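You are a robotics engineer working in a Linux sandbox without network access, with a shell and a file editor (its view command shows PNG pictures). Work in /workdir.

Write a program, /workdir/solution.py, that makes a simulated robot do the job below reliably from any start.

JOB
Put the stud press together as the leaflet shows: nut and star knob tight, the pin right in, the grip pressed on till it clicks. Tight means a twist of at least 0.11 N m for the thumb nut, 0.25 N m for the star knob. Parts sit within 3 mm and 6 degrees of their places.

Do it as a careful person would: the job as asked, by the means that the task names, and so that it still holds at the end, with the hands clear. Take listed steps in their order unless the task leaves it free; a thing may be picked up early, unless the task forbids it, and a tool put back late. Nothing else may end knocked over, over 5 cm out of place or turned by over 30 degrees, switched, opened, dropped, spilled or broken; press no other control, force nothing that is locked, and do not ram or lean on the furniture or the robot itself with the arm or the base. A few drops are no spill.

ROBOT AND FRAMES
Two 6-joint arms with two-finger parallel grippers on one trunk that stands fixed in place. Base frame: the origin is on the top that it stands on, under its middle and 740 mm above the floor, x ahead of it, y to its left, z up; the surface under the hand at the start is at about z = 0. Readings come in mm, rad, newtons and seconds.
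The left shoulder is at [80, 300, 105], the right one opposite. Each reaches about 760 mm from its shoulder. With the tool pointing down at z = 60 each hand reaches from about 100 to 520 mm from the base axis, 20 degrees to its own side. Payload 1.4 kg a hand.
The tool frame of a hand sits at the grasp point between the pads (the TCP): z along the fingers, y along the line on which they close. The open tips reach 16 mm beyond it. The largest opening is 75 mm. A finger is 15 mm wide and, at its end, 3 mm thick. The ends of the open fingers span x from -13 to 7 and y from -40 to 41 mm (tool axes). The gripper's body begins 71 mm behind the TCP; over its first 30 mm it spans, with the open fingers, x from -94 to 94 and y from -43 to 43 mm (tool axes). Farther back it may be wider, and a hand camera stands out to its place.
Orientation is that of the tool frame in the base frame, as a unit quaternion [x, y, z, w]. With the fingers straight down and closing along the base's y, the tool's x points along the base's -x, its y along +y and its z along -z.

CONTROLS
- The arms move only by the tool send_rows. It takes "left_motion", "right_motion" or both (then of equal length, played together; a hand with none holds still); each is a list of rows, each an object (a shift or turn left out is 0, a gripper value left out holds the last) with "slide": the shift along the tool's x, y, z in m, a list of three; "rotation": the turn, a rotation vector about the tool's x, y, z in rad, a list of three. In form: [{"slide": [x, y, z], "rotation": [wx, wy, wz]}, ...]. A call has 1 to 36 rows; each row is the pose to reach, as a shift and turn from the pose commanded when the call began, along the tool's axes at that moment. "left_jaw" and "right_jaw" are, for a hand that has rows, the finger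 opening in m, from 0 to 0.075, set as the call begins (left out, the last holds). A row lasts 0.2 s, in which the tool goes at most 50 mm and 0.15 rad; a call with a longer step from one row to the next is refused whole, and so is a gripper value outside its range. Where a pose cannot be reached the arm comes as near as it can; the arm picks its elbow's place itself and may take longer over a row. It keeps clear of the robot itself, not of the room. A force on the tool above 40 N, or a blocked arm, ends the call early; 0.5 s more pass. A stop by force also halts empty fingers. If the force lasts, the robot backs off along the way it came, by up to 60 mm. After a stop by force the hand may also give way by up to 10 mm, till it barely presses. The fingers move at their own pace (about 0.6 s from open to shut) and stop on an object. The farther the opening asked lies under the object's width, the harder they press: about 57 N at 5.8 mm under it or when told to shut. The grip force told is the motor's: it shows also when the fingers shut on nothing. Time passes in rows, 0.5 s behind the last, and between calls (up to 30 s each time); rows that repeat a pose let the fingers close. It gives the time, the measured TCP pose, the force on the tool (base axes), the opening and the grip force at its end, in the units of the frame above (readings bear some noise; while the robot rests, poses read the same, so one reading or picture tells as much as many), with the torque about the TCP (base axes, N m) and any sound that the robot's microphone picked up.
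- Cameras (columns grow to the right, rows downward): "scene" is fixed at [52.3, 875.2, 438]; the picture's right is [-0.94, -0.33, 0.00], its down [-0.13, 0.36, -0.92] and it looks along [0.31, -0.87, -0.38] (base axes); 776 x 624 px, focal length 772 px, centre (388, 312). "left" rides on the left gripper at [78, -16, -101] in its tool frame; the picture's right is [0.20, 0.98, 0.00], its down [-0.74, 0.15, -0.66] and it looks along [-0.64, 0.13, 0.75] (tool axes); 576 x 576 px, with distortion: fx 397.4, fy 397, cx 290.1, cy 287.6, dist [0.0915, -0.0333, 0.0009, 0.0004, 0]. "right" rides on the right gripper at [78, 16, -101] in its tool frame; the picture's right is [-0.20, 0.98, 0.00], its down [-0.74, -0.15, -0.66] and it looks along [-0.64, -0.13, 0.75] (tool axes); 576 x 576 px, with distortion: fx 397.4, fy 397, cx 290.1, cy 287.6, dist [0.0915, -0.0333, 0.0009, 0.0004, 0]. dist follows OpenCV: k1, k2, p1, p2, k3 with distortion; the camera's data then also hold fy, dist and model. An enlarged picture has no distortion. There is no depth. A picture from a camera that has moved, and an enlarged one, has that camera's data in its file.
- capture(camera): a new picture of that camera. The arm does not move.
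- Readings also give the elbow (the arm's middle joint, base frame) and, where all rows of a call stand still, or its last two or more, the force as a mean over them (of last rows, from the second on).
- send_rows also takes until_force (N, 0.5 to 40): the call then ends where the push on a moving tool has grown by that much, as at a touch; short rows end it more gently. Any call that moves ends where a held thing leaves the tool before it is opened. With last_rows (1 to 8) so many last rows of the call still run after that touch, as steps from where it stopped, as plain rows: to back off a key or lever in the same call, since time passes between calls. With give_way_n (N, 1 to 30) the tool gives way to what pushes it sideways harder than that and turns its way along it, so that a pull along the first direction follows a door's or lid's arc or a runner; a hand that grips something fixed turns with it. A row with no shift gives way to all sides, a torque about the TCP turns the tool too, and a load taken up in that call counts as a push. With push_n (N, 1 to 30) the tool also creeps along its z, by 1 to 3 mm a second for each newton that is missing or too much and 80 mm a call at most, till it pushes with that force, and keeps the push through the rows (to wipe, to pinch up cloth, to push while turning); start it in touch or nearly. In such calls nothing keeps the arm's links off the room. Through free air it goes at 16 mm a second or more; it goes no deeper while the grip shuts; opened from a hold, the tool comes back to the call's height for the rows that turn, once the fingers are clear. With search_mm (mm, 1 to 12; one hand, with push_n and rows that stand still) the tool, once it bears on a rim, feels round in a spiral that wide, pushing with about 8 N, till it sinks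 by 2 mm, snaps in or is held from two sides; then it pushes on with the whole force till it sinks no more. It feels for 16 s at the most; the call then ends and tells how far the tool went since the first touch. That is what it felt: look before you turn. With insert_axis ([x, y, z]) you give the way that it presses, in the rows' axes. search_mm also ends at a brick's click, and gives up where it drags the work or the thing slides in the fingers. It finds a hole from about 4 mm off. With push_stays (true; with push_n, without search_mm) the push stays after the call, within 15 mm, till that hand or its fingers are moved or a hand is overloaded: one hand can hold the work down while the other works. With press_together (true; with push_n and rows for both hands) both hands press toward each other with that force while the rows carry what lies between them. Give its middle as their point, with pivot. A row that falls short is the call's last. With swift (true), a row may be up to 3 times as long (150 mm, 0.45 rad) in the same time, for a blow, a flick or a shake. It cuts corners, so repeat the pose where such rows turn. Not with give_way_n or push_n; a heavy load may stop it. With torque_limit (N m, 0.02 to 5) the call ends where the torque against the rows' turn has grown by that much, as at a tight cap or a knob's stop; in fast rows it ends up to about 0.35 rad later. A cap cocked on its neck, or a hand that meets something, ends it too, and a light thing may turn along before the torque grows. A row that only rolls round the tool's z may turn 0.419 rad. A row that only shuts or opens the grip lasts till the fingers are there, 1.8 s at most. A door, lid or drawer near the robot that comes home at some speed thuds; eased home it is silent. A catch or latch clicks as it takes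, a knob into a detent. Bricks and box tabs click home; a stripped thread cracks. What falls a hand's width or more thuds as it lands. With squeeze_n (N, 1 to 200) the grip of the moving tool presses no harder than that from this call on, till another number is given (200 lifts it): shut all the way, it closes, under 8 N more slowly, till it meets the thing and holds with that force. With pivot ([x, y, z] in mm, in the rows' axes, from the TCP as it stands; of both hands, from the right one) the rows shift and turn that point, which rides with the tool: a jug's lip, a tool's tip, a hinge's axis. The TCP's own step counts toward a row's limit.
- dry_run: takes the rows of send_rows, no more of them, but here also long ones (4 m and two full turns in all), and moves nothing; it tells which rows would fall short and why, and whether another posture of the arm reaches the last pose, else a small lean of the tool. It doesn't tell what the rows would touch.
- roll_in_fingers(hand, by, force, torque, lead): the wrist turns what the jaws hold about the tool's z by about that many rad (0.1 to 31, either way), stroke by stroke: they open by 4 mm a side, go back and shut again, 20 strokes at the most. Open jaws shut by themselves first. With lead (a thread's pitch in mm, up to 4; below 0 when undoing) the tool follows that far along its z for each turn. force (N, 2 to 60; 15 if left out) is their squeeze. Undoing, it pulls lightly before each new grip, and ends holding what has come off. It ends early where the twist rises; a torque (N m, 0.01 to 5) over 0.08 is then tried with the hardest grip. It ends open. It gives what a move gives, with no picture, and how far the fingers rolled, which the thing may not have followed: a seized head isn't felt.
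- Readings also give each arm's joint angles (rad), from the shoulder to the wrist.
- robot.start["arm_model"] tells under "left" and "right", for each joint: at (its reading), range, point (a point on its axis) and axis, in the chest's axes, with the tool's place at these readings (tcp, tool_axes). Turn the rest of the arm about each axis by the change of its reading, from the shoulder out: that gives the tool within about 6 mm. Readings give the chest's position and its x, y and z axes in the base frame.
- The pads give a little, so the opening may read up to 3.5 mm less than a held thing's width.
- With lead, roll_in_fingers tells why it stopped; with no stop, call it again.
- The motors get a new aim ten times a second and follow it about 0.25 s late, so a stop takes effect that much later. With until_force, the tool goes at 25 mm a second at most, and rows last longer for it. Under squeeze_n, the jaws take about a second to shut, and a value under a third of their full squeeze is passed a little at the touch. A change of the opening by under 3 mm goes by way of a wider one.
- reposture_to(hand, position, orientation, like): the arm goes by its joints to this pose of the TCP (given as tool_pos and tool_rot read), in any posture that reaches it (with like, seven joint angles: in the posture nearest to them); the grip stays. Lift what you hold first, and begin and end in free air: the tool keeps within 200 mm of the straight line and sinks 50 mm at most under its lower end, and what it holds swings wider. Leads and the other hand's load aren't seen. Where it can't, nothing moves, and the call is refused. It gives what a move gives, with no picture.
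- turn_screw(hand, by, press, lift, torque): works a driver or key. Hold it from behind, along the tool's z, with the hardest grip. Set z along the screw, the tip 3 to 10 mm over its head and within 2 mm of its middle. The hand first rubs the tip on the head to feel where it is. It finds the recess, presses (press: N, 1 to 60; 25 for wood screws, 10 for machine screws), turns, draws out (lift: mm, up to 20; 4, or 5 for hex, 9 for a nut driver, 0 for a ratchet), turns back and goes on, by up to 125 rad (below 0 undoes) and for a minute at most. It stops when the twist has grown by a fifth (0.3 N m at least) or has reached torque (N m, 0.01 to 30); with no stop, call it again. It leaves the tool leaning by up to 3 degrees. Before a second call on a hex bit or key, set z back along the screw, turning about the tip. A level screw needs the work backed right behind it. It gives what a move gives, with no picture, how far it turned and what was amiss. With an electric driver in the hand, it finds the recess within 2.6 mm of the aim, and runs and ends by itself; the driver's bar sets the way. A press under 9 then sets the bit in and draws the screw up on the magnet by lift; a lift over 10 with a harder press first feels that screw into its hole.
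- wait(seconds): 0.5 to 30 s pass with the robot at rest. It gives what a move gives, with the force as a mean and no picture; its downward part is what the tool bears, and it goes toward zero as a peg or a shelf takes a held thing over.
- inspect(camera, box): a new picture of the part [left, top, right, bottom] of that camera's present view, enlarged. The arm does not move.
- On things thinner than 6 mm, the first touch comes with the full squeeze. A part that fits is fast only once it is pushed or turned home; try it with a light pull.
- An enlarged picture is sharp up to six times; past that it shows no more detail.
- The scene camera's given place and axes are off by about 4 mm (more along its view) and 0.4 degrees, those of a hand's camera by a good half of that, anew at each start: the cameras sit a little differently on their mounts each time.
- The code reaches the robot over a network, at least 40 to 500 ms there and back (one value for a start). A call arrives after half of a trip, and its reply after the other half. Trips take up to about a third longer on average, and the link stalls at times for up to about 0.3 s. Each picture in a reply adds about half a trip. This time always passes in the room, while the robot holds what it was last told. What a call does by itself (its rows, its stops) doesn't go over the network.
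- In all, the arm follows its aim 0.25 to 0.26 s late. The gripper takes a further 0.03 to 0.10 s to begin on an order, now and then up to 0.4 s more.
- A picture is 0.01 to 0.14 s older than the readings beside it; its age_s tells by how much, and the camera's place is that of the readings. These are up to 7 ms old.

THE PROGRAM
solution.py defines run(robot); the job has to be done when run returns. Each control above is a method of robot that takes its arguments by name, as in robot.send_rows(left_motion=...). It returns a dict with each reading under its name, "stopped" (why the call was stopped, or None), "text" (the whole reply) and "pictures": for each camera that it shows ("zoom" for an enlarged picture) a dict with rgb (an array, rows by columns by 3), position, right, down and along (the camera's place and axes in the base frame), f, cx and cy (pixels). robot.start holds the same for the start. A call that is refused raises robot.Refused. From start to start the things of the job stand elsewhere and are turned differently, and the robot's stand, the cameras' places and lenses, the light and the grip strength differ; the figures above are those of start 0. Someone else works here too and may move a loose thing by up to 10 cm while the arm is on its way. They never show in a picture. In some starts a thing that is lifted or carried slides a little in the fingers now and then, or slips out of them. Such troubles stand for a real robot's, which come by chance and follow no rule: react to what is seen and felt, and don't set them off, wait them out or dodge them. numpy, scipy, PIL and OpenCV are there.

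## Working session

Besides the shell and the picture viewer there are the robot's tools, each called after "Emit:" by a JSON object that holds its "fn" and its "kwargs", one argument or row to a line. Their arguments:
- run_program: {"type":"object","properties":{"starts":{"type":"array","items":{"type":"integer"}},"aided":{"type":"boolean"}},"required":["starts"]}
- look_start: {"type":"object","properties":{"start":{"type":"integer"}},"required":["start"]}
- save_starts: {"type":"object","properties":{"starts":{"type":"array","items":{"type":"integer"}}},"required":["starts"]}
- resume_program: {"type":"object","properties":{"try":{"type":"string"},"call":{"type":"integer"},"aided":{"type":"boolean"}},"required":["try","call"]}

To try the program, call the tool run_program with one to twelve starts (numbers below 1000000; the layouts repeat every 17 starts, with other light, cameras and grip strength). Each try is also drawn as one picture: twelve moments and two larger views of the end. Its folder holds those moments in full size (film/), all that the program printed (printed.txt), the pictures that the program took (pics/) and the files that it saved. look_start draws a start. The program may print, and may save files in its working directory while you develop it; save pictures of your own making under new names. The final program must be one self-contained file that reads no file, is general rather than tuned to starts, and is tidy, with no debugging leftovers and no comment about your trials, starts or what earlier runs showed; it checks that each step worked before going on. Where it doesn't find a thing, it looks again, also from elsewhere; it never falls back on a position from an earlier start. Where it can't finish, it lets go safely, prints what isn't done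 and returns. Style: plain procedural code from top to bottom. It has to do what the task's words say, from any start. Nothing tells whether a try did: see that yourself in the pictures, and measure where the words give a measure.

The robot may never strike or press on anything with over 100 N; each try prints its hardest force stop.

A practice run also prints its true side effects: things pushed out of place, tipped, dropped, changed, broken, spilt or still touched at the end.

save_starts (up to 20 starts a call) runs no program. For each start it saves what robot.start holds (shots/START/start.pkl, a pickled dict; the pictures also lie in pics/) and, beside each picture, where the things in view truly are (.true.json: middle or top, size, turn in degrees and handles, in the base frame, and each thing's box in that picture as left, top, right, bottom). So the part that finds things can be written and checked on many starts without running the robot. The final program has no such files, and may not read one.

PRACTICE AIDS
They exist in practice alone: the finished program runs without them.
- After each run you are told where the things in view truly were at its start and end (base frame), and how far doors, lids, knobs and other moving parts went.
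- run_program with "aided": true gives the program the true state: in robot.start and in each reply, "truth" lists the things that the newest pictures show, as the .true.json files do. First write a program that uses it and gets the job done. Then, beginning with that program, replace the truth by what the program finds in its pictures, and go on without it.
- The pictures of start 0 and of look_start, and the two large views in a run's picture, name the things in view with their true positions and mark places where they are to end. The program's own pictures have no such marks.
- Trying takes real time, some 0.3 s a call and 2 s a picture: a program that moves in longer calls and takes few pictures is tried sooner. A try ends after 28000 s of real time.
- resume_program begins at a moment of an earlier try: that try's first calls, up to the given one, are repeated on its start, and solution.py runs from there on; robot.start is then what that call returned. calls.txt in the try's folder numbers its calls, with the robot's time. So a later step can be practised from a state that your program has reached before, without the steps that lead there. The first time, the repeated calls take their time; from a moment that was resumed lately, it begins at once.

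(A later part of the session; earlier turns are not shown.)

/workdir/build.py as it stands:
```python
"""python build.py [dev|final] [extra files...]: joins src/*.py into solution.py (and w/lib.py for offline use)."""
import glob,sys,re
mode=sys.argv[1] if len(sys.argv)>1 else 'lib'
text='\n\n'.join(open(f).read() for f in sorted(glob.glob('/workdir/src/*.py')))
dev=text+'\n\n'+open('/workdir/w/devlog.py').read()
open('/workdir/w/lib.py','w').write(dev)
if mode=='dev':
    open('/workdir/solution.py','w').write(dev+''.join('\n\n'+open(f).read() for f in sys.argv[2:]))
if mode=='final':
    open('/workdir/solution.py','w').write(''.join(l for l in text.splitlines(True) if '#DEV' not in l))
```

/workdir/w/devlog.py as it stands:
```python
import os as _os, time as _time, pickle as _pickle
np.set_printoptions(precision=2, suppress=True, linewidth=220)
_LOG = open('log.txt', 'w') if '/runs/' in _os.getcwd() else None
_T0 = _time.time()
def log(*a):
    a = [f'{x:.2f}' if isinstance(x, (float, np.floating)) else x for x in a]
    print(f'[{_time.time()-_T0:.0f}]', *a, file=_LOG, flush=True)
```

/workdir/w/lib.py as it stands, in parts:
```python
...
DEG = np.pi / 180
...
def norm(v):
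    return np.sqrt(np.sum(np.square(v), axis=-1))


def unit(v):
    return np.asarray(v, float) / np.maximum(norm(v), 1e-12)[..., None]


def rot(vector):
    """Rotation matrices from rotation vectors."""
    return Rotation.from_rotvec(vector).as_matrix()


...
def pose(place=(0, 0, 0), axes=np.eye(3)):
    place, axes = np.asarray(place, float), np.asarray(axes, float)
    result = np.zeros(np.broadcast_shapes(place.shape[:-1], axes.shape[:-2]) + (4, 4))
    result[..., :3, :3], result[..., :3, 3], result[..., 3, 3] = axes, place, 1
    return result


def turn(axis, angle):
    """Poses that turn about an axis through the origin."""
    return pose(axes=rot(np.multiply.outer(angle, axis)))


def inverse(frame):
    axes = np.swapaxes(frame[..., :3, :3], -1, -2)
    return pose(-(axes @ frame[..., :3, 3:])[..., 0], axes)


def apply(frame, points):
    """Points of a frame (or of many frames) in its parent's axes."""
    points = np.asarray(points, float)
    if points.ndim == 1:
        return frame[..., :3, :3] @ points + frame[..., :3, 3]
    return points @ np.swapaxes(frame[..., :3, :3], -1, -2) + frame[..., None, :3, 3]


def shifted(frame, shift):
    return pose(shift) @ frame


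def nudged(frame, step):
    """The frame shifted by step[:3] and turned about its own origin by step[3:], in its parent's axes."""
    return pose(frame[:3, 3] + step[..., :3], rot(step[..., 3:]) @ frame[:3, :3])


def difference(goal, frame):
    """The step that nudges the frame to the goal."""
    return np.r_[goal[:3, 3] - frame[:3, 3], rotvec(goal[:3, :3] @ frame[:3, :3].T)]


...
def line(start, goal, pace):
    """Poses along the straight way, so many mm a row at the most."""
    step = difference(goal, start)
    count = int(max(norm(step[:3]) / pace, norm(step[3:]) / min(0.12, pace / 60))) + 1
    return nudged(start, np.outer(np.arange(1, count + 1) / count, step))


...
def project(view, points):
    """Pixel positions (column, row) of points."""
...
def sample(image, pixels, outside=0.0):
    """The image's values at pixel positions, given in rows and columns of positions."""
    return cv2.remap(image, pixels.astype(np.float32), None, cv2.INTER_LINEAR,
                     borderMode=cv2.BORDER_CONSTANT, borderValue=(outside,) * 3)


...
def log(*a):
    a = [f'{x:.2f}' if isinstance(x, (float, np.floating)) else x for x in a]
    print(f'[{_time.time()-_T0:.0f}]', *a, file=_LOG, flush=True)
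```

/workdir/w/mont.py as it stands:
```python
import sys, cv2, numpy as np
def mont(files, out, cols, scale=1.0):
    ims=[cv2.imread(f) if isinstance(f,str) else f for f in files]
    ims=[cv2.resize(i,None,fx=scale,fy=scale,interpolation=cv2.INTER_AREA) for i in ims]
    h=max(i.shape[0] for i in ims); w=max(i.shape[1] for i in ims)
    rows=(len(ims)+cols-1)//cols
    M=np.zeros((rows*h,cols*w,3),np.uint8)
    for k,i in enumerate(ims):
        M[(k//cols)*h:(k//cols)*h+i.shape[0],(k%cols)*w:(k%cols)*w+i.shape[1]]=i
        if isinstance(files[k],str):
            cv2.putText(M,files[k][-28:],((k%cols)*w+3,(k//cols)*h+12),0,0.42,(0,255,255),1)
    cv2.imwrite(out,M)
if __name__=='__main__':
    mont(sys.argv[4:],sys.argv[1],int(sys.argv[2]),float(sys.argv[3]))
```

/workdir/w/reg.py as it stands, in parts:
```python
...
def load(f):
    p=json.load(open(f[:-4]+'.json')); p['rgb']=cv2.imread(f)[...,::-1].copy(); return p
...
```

```bash
cd /workdir/w; cat > v1.py <<'E'
from lib import *
import pickle,sys
from mont import mont
cell,views,extra,truth=pickle.load(open('../runs/005_start11/close.pkl','rb'))
from collections import Counter
print(Counter(e[0] for e in extra))
ims=[]
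for n in ['lower die','edge guide','thumb nut','star knob','return spring','pivot pin']:
    L=[e for e in extra if e[0]==n]
    for e in L[:4]: ims.append(e[1].rgb[::-1,::-1,::-1])
mont(ims,'m.png',6,.56)
ims=[]
for n in ['press head','press lever','lever grip','base']:
    L=[e for e in extra if e[0]==n]
    for e in L[:3]: ims.append(e[1].rgb[::-1,::-1,::-1])
mont(ims,'m2.png',4,.85)
E
python3 v1.py
```

```text
Counter({'scene': 16, 'edge guide': 8, 'pivot pin': 8, 'thumb nut': 8, 'star knob': 8, 'lever grip': 8, 'parts block': 8, 'base': 8, 'base2': 8, 'base3': 8, 'hand left': 7, 'hand right': 7, 'lower die': 6, 'lever rest': 6, 'fingers left': 6, 'fingers right': 6, 'press head': 5, 'press ram': 5, 'press lever': 5, 'return spring': 3})
```

View /workdir/w/m.png

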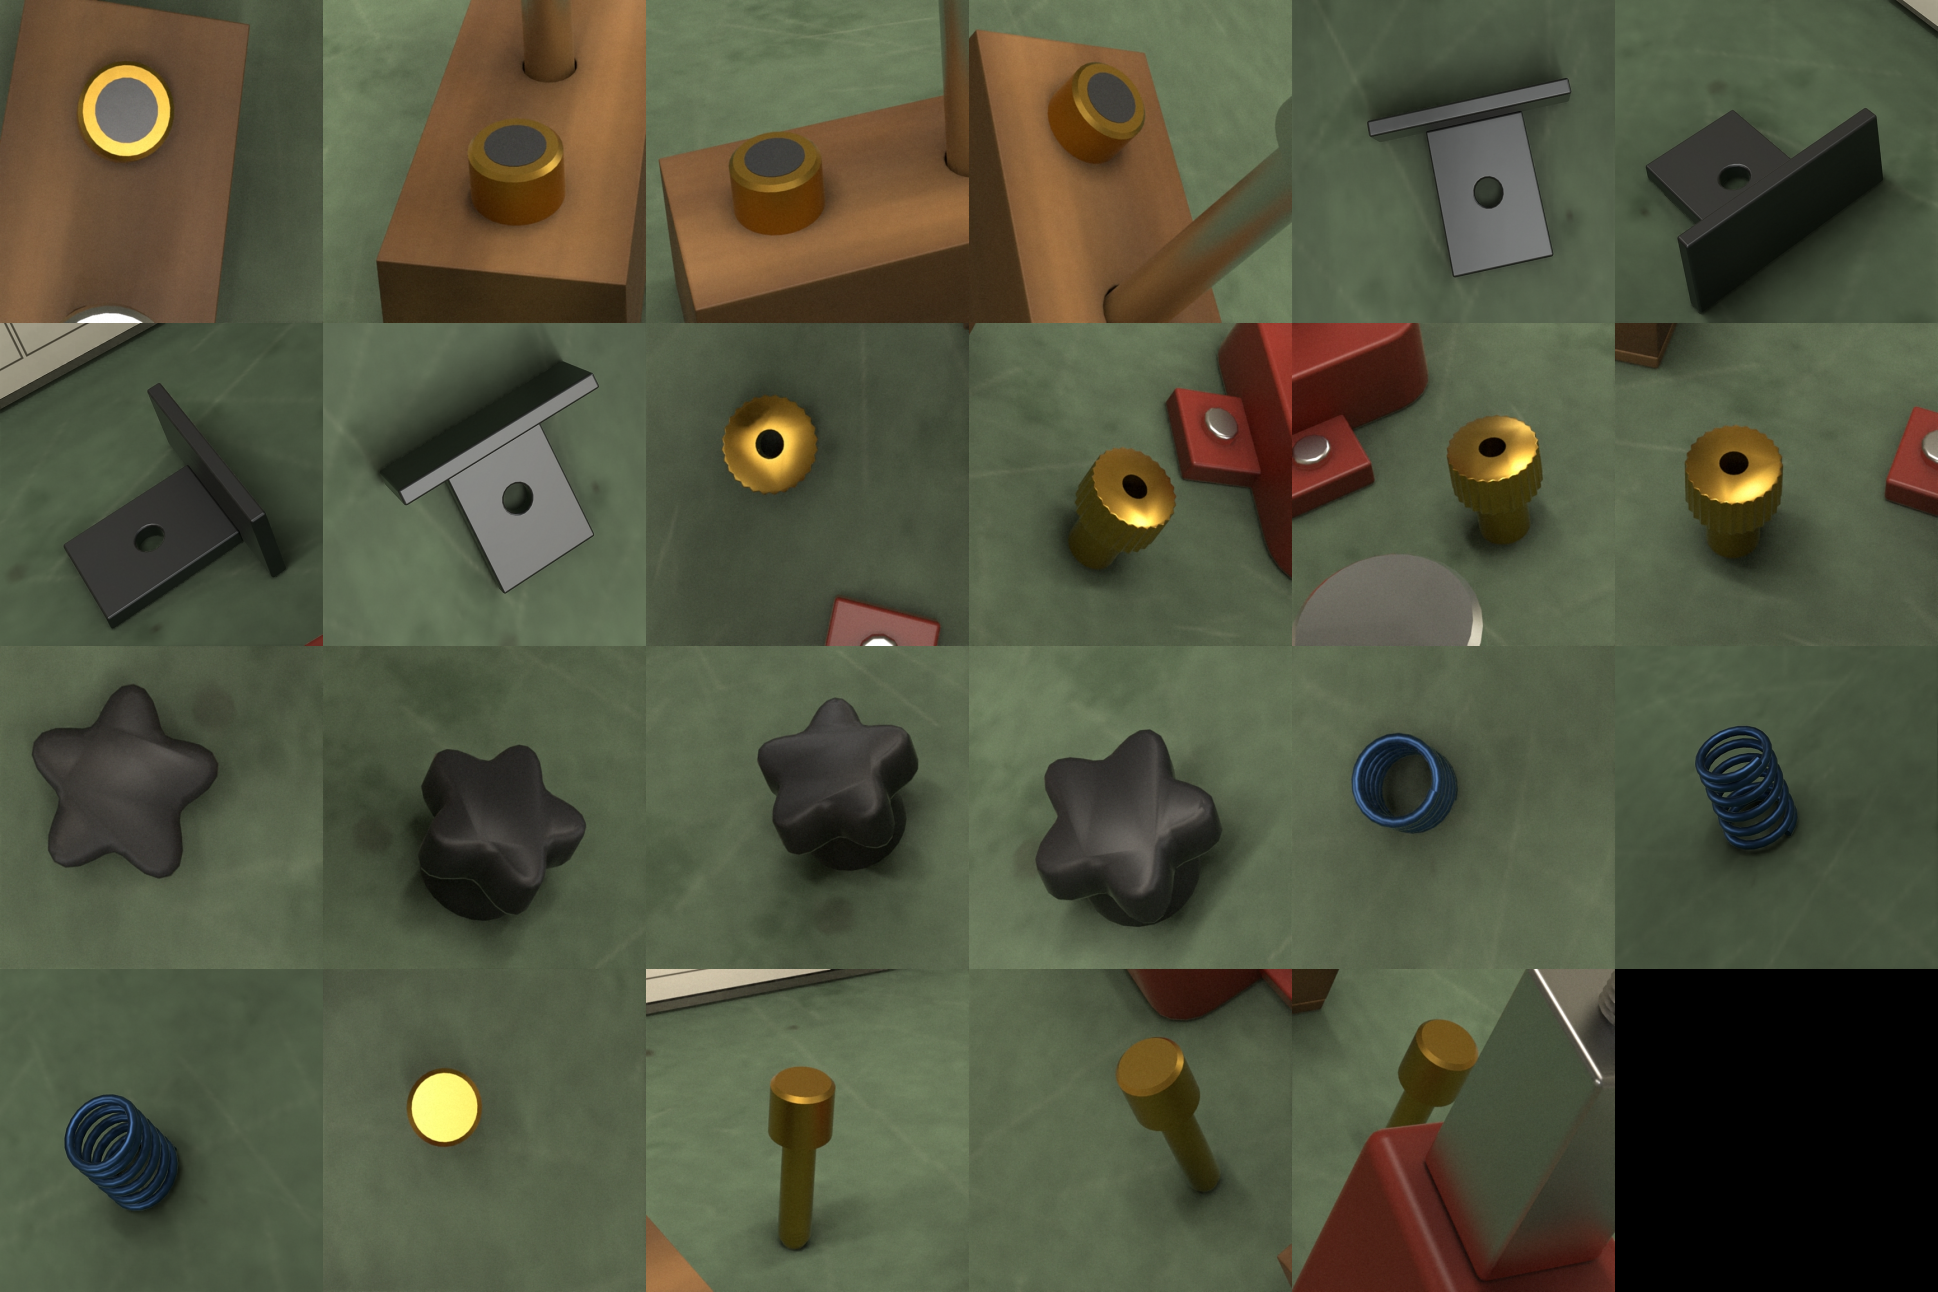

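View /workdir/w/m2.png

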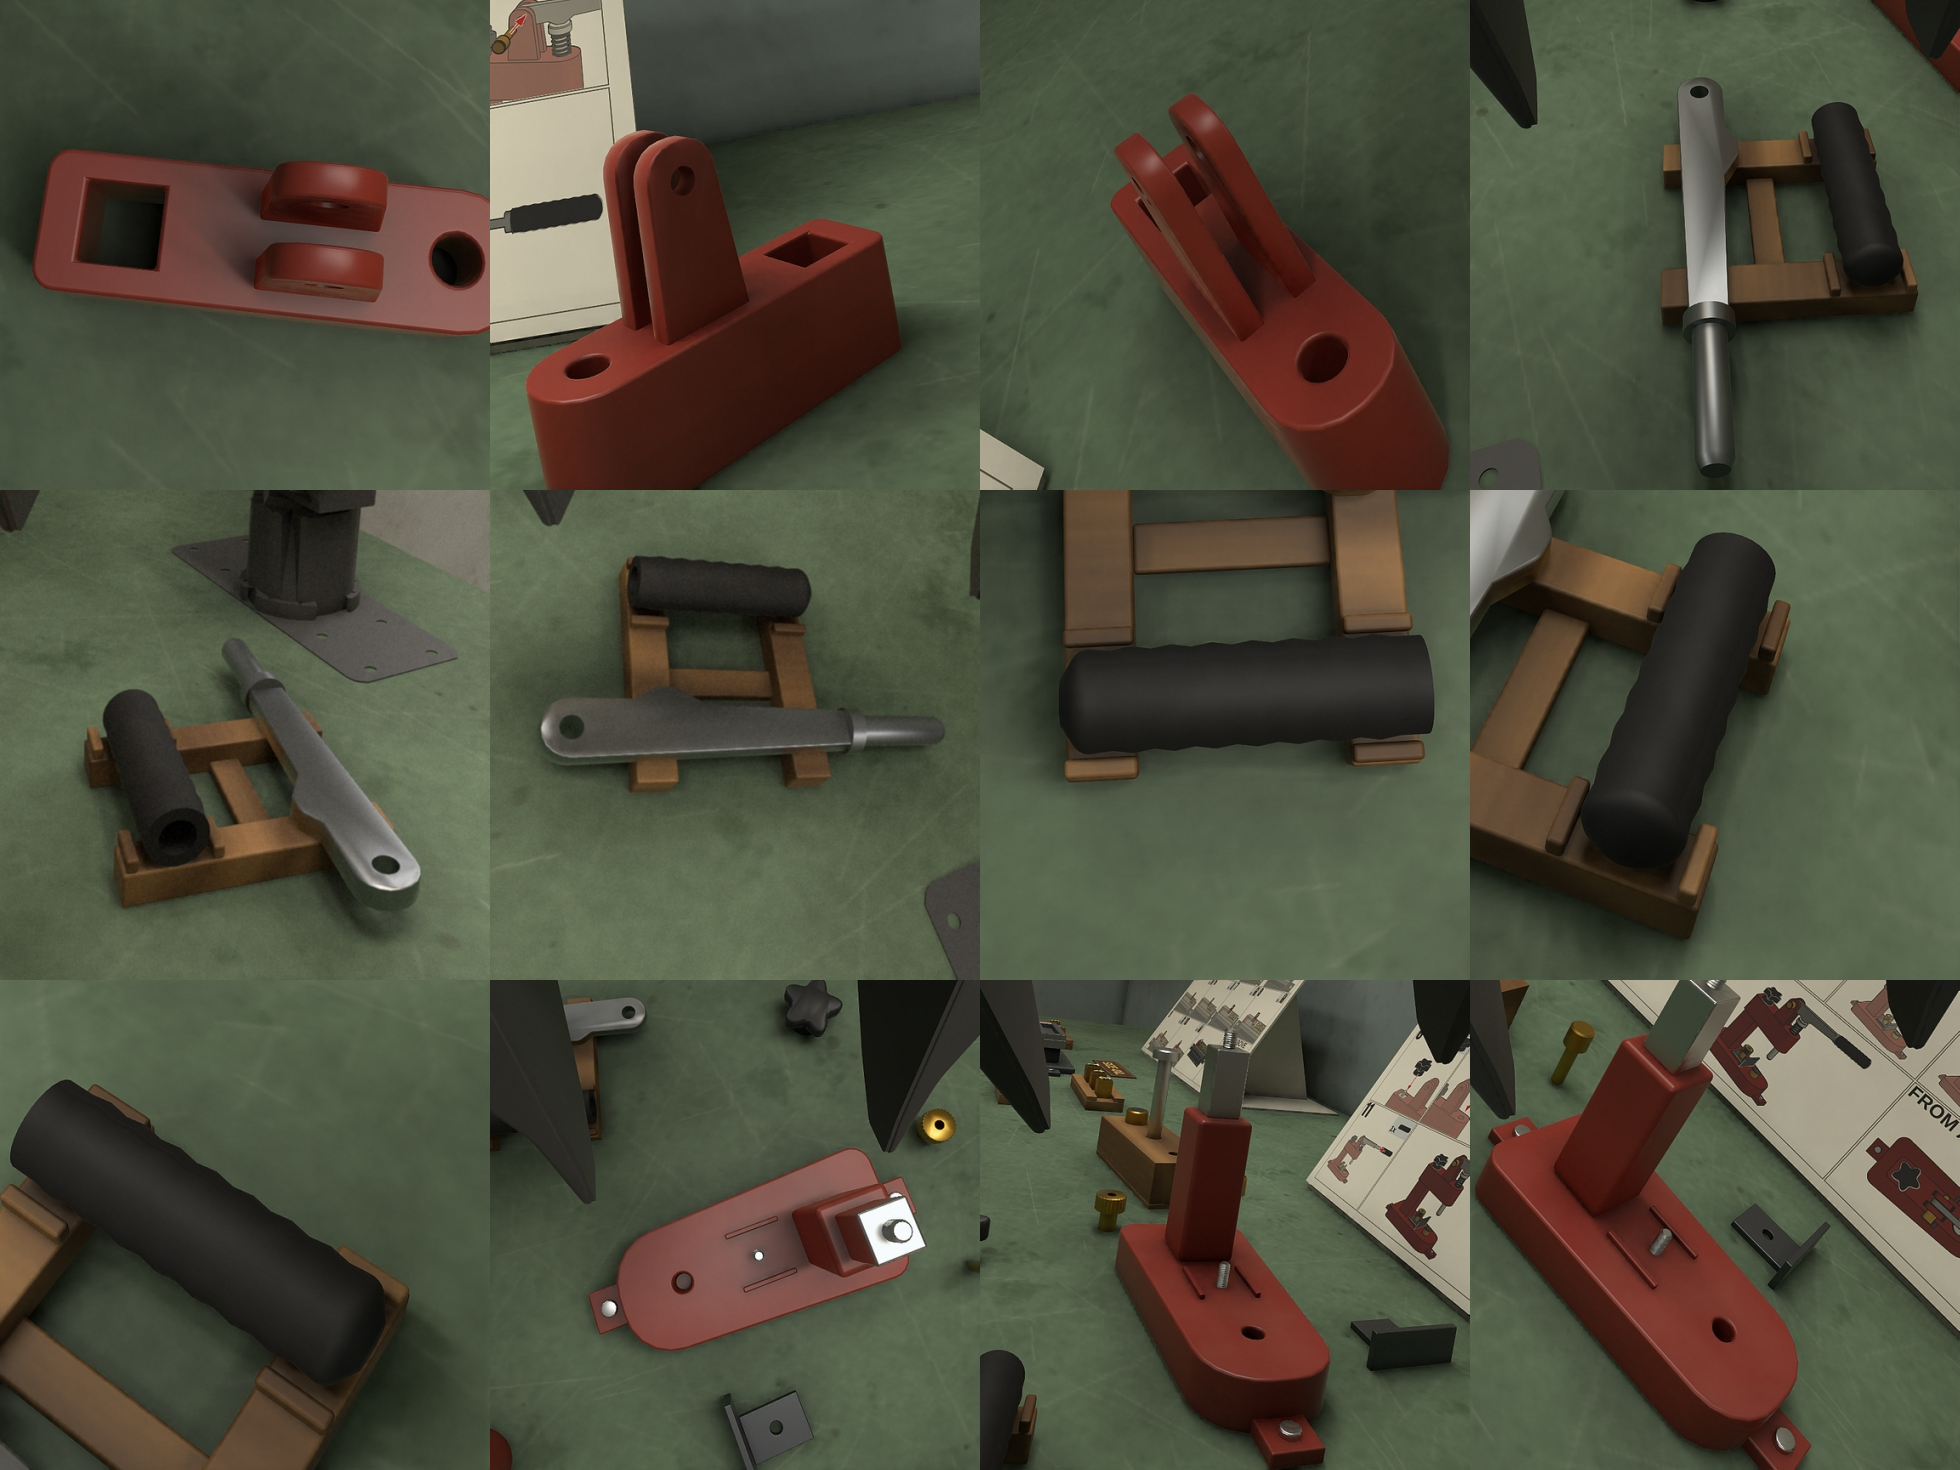

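```bash
cd /workdir; cat > src/05_shapes.py <<'E'
# ---------------------------------------------------------------- shapes, made of convex solids

def arc(centre, radius, first=0.0, last=360.0, count=36):
    angles = np.linspace(first, last, count + 1) * DEG
    return np.asarray(centre, float) + radius * np.c_[np.cos(angles), np.sin(angles)]


def prism(outline, low, high, axis=2):
    """Corners of an outline drawn out along an axis."""
    return np.concatenate([np.insert(np.asarray(outline, float), axis, level, axis=1) for level in (low, high)])


def box(xs, ys, zs):
    return np.array([(x, y, z) for x in xs for y in ys for z in zs], float)


def lathe(profile, centre=(0, 0), axis=2):
    """Corners of a turned solid, from (radius, level) pairs."""
    return np.concatenate([np.insert(arc(centre, radius)[:-1], axis, level, axis=1) for radius, level in profile])


def rim(outline, level, facing, axis=2):
    """A closed line on a face, such as a hole's rim, with the way that the face looks."""
    return np.insert(np.asarray(outline, float), axis, level, axis=1), facing * np.eye(3)[axis]


def new_solid(corners):
    hull = ConvexHull(corners)
    middle = (corners.min(axis=0) + corners.max(axis=0)) / 2
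    return Record(hull=hull, corners=corners[hull.vertices], planes=np.unique(hull.equations.round(4), axis=0),
                  middle=middle, radius=norm(corners - middle).max())


def distance_to(solids, points, reach=np.inf):
    """About how far points lie outside the solids (below zero: inside); beyond the reach it is not worked out."""
    result = np.full(points.shape[:-1], reach)
    for solid in solids:
        near = norm(points - solid.middle) < solid.radius + reach
        if near.any():
            depth = (points[near] @ solid.planes[:, :3].T + solid.planes[:, 3]).max(axis=-1)
            result[near] = np.minimum(result[near], depth)
    return result


def edge_points(a, b, one, two, spacing):
    """Rows of: a point on an edge, the edge's direction, its two faces' normals, the length that it stands for."""
    lengths = norm(b - a)
    counts = np.ceil(lengths / spacing).astype(int)
    edge = np.repeat(np.arange(len(a)), counts)
    share = (np.arange(len(edge)) - np.repeat(np.cumsum(counts) - counts, counts) + 0.5) / counts[edge]
    return np.c_[a[edge] + (b - a)[edge] * share[:, None], unit(b - a)[edge], one[edge], two[edge],
                 lengths[edge] / counts[edge]]


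def new_shape(pieces, rims=(), spacing=1.5):
    """A shape with the points on its edges that a picture may show, and points that fill it."""
    solids = [new_solid(np.asarray(piece, float)) for piece in pieces]
    edges = []
    for solid in solids:
        hull, normals = solid.hull, solid.hull.equations[:, :3]
        face, corner = np.nonzero(hull.neighbors > np.arange(len(normals))[:, None])
        bent = np.sum(normals[face] * normals[hull.neighbors[face, corner]], axis=1) < 0.9999
        face, corner = face[bent], corner[bent]
        ends = [hull.points[hull.simplices[face, (corner + k) % 3]] for k in (1, 2)]
        rows = edge_points(*ends, normals[face], normals[hull.neighbors[face, corner]], spacing)
        out = unit(rows[:, 6:9] + rows[:, 9:12])
        around = [rows[:, :3] + 0.25 * (out * np.cos(a) + np.cross(rows[:, 3:6], out) * np.sin(a))
                  for a in (np.arange(24) + 0.5) * 15 * DEG]
        filled, own = [(distance_to(group, np.array(around), 1.0) < 0.005).sum(axis=0) for group in (solids, [solid])]
        edges.append(rows[(filled == own) | ((abs(filled - 12) > 1) & (filled < 22))])
    for points, normal in rims:
        normals = np.tile(normal, (len(points), 1))
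        edges.append(edge_points(points, np.roll(points, -1, axis=0), normals, normals, spacing))
    edges = np.concatenate(edges)
    bend = np.sum(edges[:, 6:9] * edges[:, 9:12], axis=1)
    corners = np.concatenate([solid.corners for solid in solids])
    low, high = corners.min(axis=0), corners.max(axis=0)
    cloud = np.random.default_rng(0).uniform(low - 7, high + 7, (12000, 3))
    depth = distance_to(solids, cloud)
    return Record(solids=solids, edges=edges, sharp=(bend < 0.8) | (bend > 0.99995), corners=corners,
                  bounds=box(*zip(low, high)), middle=cloud[depth < 0].mean(axis=0), radius=norm(high - low) / 2,
                  core=cloud[depth < -0.5][:250], halo=cloud[(depth > 2) & (depth < 7)][:350])


def hidden(solids, eye, points):
    """Which points lie behind one of the solids, seen from the eye."""
    result = np.zeros(len(points), bool)
    lengths = norm(eye - points)
    ways = (eye - points) / lengths[:, None]
    for solid in solids:
        near = np.flatnonzero(~result & (norm(np.cross(solid.middle - points, ways)) < solid.radius))
        height = points[near] @ solid.planes[:, :3].T + solid.planes[:, 3] + 0.12
        climb = ways[near] @ solid.planes[:, :3].T
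        crossing = -height / np.where(abs(climb) < 1e-9, 1e-9, climb)
        enters = np.where(climb <= -1e-9, crossing, 0).max(axis=1, initial=0)
        leaves = np.where(climb > -1e-9, crossing, np.inf).min(axis=1, initial=np.inf)
        result[near] = enters < np.minimum(leaves, lengths[near])
    return result
E
cat > src/06_parts.py <<'E'
# ---------------------------------------------------------------- the press and its parts
# The press's frame: on the bench under the column, x toward the die, z up.

BED, SHOULDER, HEAD_HEIGHT = 24.0, 104.0, 40.0
STUD_X, PIVOT_X, BORE_X, PIVOT_Z = 42.0, 54.0, 90.0, 83.0


def star_lobes():
    lobe = np.r_[[(0, 0), (10.0, -7.27), (13.0, -5.6)], arc((15.6, 0), 4.4, -68, 68, 8), [(13.0, 5.6), (10.0, 7.27)]]
    return [apply(turn(Z, 72 * DEG * k), prism(lobe, 12, 25)) for k in range(5)]


def press_shapes():
    bed = np.r_[arc((-28, 26), 14, 87, 180, 8), arc((-28, -26), 14, 180, 273, 8), arc((92, 0), 34, -87, 87, 18)]
    beam = np.r_[arc((-16, 12), 6, 90, 180, 5), arc((-16, -12), 6, 180, 270, 5), arc((88, 0), 18, -90, 90, 16)]
    cheek = np.r_[[(PIVOT_X - 16, HEAD_HEIGHT), (PIVOT_X + 16, HEAD_HEIGHT)], arc((PIVOT_X, PIVOT_Z), 13, 0, 180, 16)]
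    bar = np.r_[arc((0, 0), 11, 90, 270, 16), [(120, -7), (120, 7)]]
    return {
        "base": new_shape(
            [prism(bed, 0, BED), box((-16, 16), (-16, 16), (BED, SHOULDER)),
             box((-11, 11), (-11, 11), (SHOULDER, SHOULDER + 39)), lathe([(4, 143), (4, 154)]),
             lathe([(3, BED), (3, BED + 14)], (STUD_X, 0)),
             box((-62, -42), (-12, 12), (0, 8)), box((125, 146), (-12, 12), (0, 8))],
            [rim(arc((BORE_X, 0), 5.4), BED, 1)], 2.5),
        "die": new_shape([lathe([(5, 0), (5, 10)]), lathe([(10, 10), (10, 20.8), (8.8, 22)])],
                         [rim(arc((0, 0), 6.5), 22, 1)]),
        "guide": new_shape([box((-18, 18), (-12, 12), (0, 4)), box((18, 22), (-26, 26), (0, 20))],
                           [rim(arc((0, 0), 3.6), 4, 1), rim(arc((0, 0), 3.6), 0, -1)]),
        "nut": new_shape([lathe([(6, 0), (6, 12)]), lathe([(10.3, 12), (10.3, 24)])],
                         [rim(arc((0, 0), 3), 24, 1), rim(arc((0, 0), 3), 0, -1)]),
        "head": new_shape(
            [prism(beam, 0, HEAD_HEIGHT), prism(cheek, 5, 13, 1), prism(cheek, -13, -5, 1)],
            [rim(outline, level, facing) for level, facing in ((0, -1), (HEAD_HEIGHT, 1))
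             for outline in (arc((BORE_X, 0), 6.5), 11.5 * np.array([(1, 1), (1, -1), (-1, -1), (-1, 1)]))]
            + [rim(arc((PIVOT_X, PIVOT_Z), 4.5), 13 * side, side, 1) for side in (1, -1)], 2.0),
        "knob": new_shape([lathe([(13, 0), (13, 7)]), lathe([(9, 7), (9, 12)])] + star_lobes()),
        "spring": new_shape([lathe([(9.3, 0.5), (9.3, 25.5)])],
                            [rim(arc((0, 0), 7.3), 25, 1), rim(arc((0, 0), 7.3), 1, -1)]),
        "ram": new_shape([lathe([(6, 0), (6, 100)]), lathe([(11.5, 100), (11.5, 107), (10.5, 108)])]),
        "lever": new_shape(
            [prism(bar, -4, 4, 1), prism([(22, -9), (32, -16), (40, -16), (50, -8)], -4, 4, 1),
             lathe([(9, 120), (9, 126)], axis=0), lathe([(6, 126), (6, 158), (4.5, 160)], axis=0)],
            [rim(arc((0, 0), 4.5), 4 * side, side, 1) for side in (1, -1)], 2.0),
        "pin": new_shape([lathe([(3, 0), (4, 1.5), (4, 31)]), lathe([(7.5, 31), (7.5, 42), (6.5, 43)])]),
        "grip": new_shape([lathe([(10.7, 0), (10.7, 75), (8.5, 79), (5, 80)])], [rim(arc((0, 0), 6.2), 0, -1)]),
        "block": new_shape([box((-68, 68), (-25, 25), (0, 36))], spacing=3.0),
        "rest": new_shape([box((-40, -22), (-45, 45), (0, 12)), box((22, 40), (-45, 45), (0, 12)),
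                           box((-22, 22), (-6, 6), (0, 5))], spacing=3.0),
    }
E
cat > src/07_fitting.py <<'E'
# ---------------------------------------------------------------- fitting shapes to pictures

def shading(view):
    """The picture in a form in which steps of brightness and of colour count alike."""
    if getattr(view, "shades", None) is None:
        logs = np.log(cv2.GaussianBlur(view.rgb.astype(np.float32), (0, 0), 0.9) + 14)
        view.shades = logs + 0.8 * (logs - logs.mean(axis=2, keepdims=True))
    return view.shades


def unblocked(view, points, screens):
    """Which points lie in the picture and behind none of the screens, given as (shape, pose)."""
    eye, pixels = view.pose[:3, 3], project(view, points)
    free = ((points - eye) @ view.pose[:3, 2] > 20) & (pixels > 3).all(axis=1)
    free &= (pixels < np.array(view.rgb.shape[1::-1]) - 4).all(axis=1)
    for shape, place in screens:
        back = inverse(place)
        free[free] = ~hidden(shape.solids, apply(back, eye), apply(back, points[free]))
    return free


def seen_edges(view, shape, place, screens):
    """The rows of the shape's edge points that the view shows, and which of them are on its outline."""
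    eye = apply(inverse(place), view.pose[:3, 3])
    toward = eye - shape.edges[:, :3]
    one, two = [np.sum(toward * shape.edges[:, k:k + 3], axis=1) > 0 for k in (6, 9)]
    rows = np.flatnonzero((one != two) | (one & shape.sharp))
    rows = rows[unblocked(view, apply(place, shape.edges[rows, :3]), [(shape, place), *screens])]
    return shape.edges[rows], (one != two)[rows]


def edge_scan(view, shape, place, screens, reach):
    """How strongly the picture changes across each of the shape's edges, up to so many mm to either side."""
    edges, outline = seen_edges(view, shape, place, screens)
    if len(edges) < 8:
        return None
    points = apply(place, edges[:, :3])
    pixels = project(view, points)
    along = project(view, points + 0.1 * edges[:, 3:6] @ place[:3, :3].T) - pixels
    scale = view.focal[0] / np.median(norm(points - view.pose[:3, 3]))
    weight = edges[:, 12] * norm(along) / (0.1 * scale) * np.where(outline, 1.0, 0.6)
    along = unit(along)
    across = along[:, ::-1] * [-1, 1]
    stride = max(1.0, reach * scale / 25)
    offsets = stride * np.arange(-int(reach * scale / stride) - 4, int(reach * scale / stride) + 5)
    shades = shading(view) if stride < 1.5 else cv2.GaussianBlur(shading(view), (0, 0), 0.6 * stride)
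    spots = pixels[:, None] + across[:, None] * offsets[:, None]
    limit = np.array(view.rgb.shape[1::-1]) - 1
    strips = np.array([sample(shades, np.clip(spots + side * stride * along[:, None], 0, limit))
                       for side in (-3, -1.5, 0, 1.5, 3)])
    mean = strips.mean(axis=0)
    change = norm(mean[:, 2:] - mean[:, :-2]) - 0.35 * norm(strips[3] - strips[1])[:, 1:-1]
    change = np.maximum(change, 0)
    before, middle, after = change[:, :-2], change[:, 1:-1], change[:, 2:]
    peak = (middle >= before) & (middle > after)
    offsets = offsets[2:-2] + stride * np.where(peak, 0.5 * (before - after) / np.minimum(before + after - 2 * middle, -1e-6), 0)
    floor = 0.035 + 2 * np.percentile(change, 35)
    strength = peak * middle ** 3 / (middle ** 3 + floor ** 3) * (0.6 + 0.4 * np.minimum(middle / 0.4, 1))
    return Record(view=view, points=edges[:, :3], pixels=pixels, across=across, offsets=offsets / scale,
                  strength=strength, weight=weight, scale=scale, outline=outline)


def edge_travel(scan, places):
    """How many mm each scanned point has gone across its edge when the shape takes these poses."""
    return np.sum((project(scan.view, apply(places, scan.points)) - scan.pixels) * scan.across, axis=-1) / scan.scale


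def fit_shape(shape, place, sights, spread, reaches=(4.0, 1.5, 0.8), prior=None):
    """Moves a shape till its edges lie on those in the pictures.

    sights are (view, screens); spread's columns are the steps (see nudged) by which the pose may well be off from
    the prior one.
    """
    prior = place if prior is None else prior
    state = np.linalg.lstsq(spread, difference(place, prior), rcond=None)[0]
    for reach in reaches:
        scans = [scan for view, screens in sights if (scan := edge_scan(view, shape, place, screens, reach))]
        for width in reach * np.array([0.7, 0.6, 0.5, 0.4, 0.32, 0.25]):
            trials = nudged(prior, (state + np.r_[[0 * state], 1e-3 * np.eye(len(state))]) @ spread.T)
            stiffness, pull = np.eye(len(state)), -state
            for scan in scans:
                travel = edge_travel(scan, trials)
                slopes, misses = (travel[1:] - travel[0]) * 1e3, scan.offsets - travel[0][:, None]
                blur = max(width, 0.9 / scan.scale)
                odds = scan.strength * np.exp(-0.5 * (misses / blur) ** 2)
                total = odds.sum(axis=1)
                weight = scan.weight * total / (total + 0.15) / (blur ** 2 + 0.05)
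                stiffness = stiffness + (slopes * weight) @ slopes.T
                pull = pull + (slopes * weight) @ ((odds * misses).sum(axis=1) / (total + 1e-9))
            state = state + np.linalg.solve(stiffness, pull)
        place = nudged(prior, spread @ state)
    return place


def edge_match(shape, place, sights):
    """The share of the shape's visible edges that the pictures bear out, and their length in mm."""
    borne, length = 0.0, 1e-6
    for view, screens in sights:
        if scan := edge_scan(view, shape, place, screens, 1.5):
            near = scan.strength * np.exp(-0.5 * (scan.offsets / max(0.45, 1.0 / scan.scale)) ** 2)
            borne, length = borne + near.max(axis=1) @ scan.weight, length + scan.weight.sum()
    return borne / length, length


def loose(shift, twist, lift=None, tilt=None):
    """A spread: mm in the level, degrees about the vertical, mm up and degrees of tilt."""
    lift, tilt = shift if lift is None else lift, twist if tilt is None else tilt
    return np.diag([shift, shift, lift, tilt * DEG, tilt * DEG, twist * DEG])
E
cat >> w/devlog.py <<'E'
def overlay(view, items, screens=(), crop=None, size=480, col=(0,255,255)):
    im = view.rgb[..., ::-1].copy(); o=np.zeros(2); k=size/im.shape[0]
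    if crop is not None:
        px=project(view,crop); h=np.ptp(px,axis=0).max()/2+10; c=(px.min(0)+px.max(0))/2; o=c-h; k=size/(2*h)
    else: o=o-.5+.5/k
    im=cv2.warpAffine(im,np.array([[k,0,-o[0]*k],[0,k,-o[1]*k]]),(size,size),flags=cv2.INTER_CUBIC)
    im=(255*(im/255)**.75).astype(np.uint8)
    for shape,place in items:
        e,out=seen_edges(view,shape,place,[s for s in list(screens)+list(items) if s[1] is not place])
        for p in np.round((project(view,apply(place,e[:,:3]))-o)*k).astype(int):
            if 0<=p[0]<size and 0<=p[1]<size: im[p[1]:p[1]+2,p[0]:p[0]+2]=col
    return im[::-1,::-1].copy() if view.camera!='scene' else im
E
python3 build.py; cd w; cat > f1.py <<'E'
from lib import *
import pickle,sys
from mont import mont
cell,views,extra,truth=pickle.load(open('../runs/005_start11/close.pkl','rb'))
SH=press_shapes()
NAMES={'die':'lower die','guide':'edge guide','nut':'thumb nut','head':'press head','knob':'star knob','spring':'return spring','ram':'press ram','lever':'press lever','pin':'pivot pin','grip':'lever grip','block':'parts block','rest':'lever rest'}
def truepose(n,t):
    R=rot(Z*t['yaw']*DEG)
    if n=='lever': R=R@np.array([-Y,Z,-X]).T
    elif n=='grip': R=R@rot(X*np.pi/2)
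    return pose(np.array(t['centre'])-R@SH[n].bounds.mean(0),R)
def V(n):
    k=[NAMES.get(n)] if n!='base' else ['base','base2','base3']
    if n=='lever': k+=['lever rest']
    return [e[1] for e in extra if e[0] in k]
if __name__=='__main__':
    P={}
    for n in ['nut','die','pin','spring','knob','guide','block','ram','head','lever','grip','rest']:
        T=truepose(n,truth[NAMES[n]]); S=[(v,[]) for v in V(n)]
        best=None
        for dx in (-10,-5):
          for dy in (4,9):
            F=fit_shape(SH[n],shifted(T,[dx,dy,0]),S,loose(10,5,.3,.2),(8,5,3,1.5,.8)); m=edge_match(SH[n],F,S)[0]
            if best is None or m>best[0]: best=(m,F)
        m,F=best; P[n]=F; d=difference(F,T); print(n,round(m,2),d[:3],d[3:]/DEG)
    c=truth['base']['centre']; S=[(v,[]) for v in V('base')[:8]]; best=None
    for yaw in (-100,-110,-120):
        T=pose([c[0]-5,c[1]+8,0],rot(Z*yaw*DEG))@pose([-42,0,0])
        F=fit_shape(SH['base'],T,S,loose(10,10,.3,.2),(12,12,8,5,3,1.5,.8)); m=edge_match(SH['base'],F,S)[0]
        if best is None or m>best[0]: best=(m,F)
    P['base']=best[1]; print(best)
    pickle.dump(P,open('P11.pkl','wb'))
E
time python3 f1.py
cat > rect.py <<'E'
from f1 import *
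P=pickle.load(open('P11.pkl','rb'))
def rect(v,F,xr,yr,k,step=10):
    x,y=np.meshgrid(np.arange(xr[0],xr[1],1/k),np.arange(yr[1],yr[0],-1/k))
    im=sample(v.rgb,project(v,apply(F,np.dstack([x,y,0*x]))))[...,::-1]
    im=(255*(im/255)**.7).astype(np.uint8).copy(); g=im.copy()
    for a in range(-300,300,step):
        cv2.line(g,(int((a-xr[0])*k),0),(int((a-xr[0])*k),3000),(255,255,0),1); cv2.line(g,(0,int((yr[1]-a)*k)),(3000,int((yr[1]-a)*k)),(255,255,0),1)
    im=cv2.addWeighted(im,.7,g,.3,0)
    for a in range(-300,300,step):
        cv2.putText(im,str(a),(int((a-xr[0])*k)+1,10),0,.35,(255,255,255),1); cv2.putText(im,str(a),(0,int((yr[1]-a)*k)-1),0,.35,(255,255,255),1)
    return im
def best(n,d,vs=None):
    vs=vs or V(n); c=apply(P[n],SH[n].middle)
    return sorted(vs,key=lambda v:-unit(v.pose[:3,3]-c)@P[n][:3,:3]@d)
XZ=pose(axes=np.array([X,Z,-Y]).T)
E
cat > r1.py <<'E'
from rect import *
ims=[]
for n in ['base','head']:
    for v in (V(n)[1:8:2]+V(n)[10:24:4] if n=='base' else V(n)[:4]): ims.append(overlay(v,[(SH[n],P[n])]))
mont(ims,'m.png',4)
E
python3 r1.py
```

```text
nut 0.52 [-8.83  5.9  -0.2 ] [-0.13 -0.06 10.04]
die 0.55 [-9.9   6.59 -0.25] [ 0.27 -0.1   1.65]
pin 0.5 [-8.22  6.36 -0.3 ] [0.29 0.24 7.23]
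spring 0.62 [-8.58  4.31 -1.  ] [ 0.19 -0.08 14.27]
knob 0.47 [-7.1   5.05 -0.76] [ 0.06 -0.32  0.13]
guide 0.49 [-6.85  6.97 -0.04] [-0.32 -0.3   0.29]
block 0.58 [-9.45  5.6   0.47] [-0.06  0.35  0.54]
ram 0.51 [-9.94  4.63  0.6 ] [-0.72  0.18 -5.67]
head 0.47 [-5.8   7.65 -0.86] [0.82 0.73 0.31]
lever 0.44 [-7.22  3.94  0.29] [ 0.46 -0.59  0.24]
grip 0.57 [-7.02  5.65  0.39] [-0.3   0.05  0.15]
rest 0.31 [-11.88   6.08  -1.72] [-0.66 -0.14 -0.08]
(np.float64(0.34138898459912276), array([[  0.01,   1.  ,   0.01, 342.06],
       [ -1.  ,   0.01,  -0.  ,  -3.37],
       [ -0.  ,  -0.01,   1.  ,  -0.3 ],
       [  0.  ,   0.  ,   0.  ,   1.  ]]))
real	0m14.775s
user	0m14.834s
sys	0m0.621s
```

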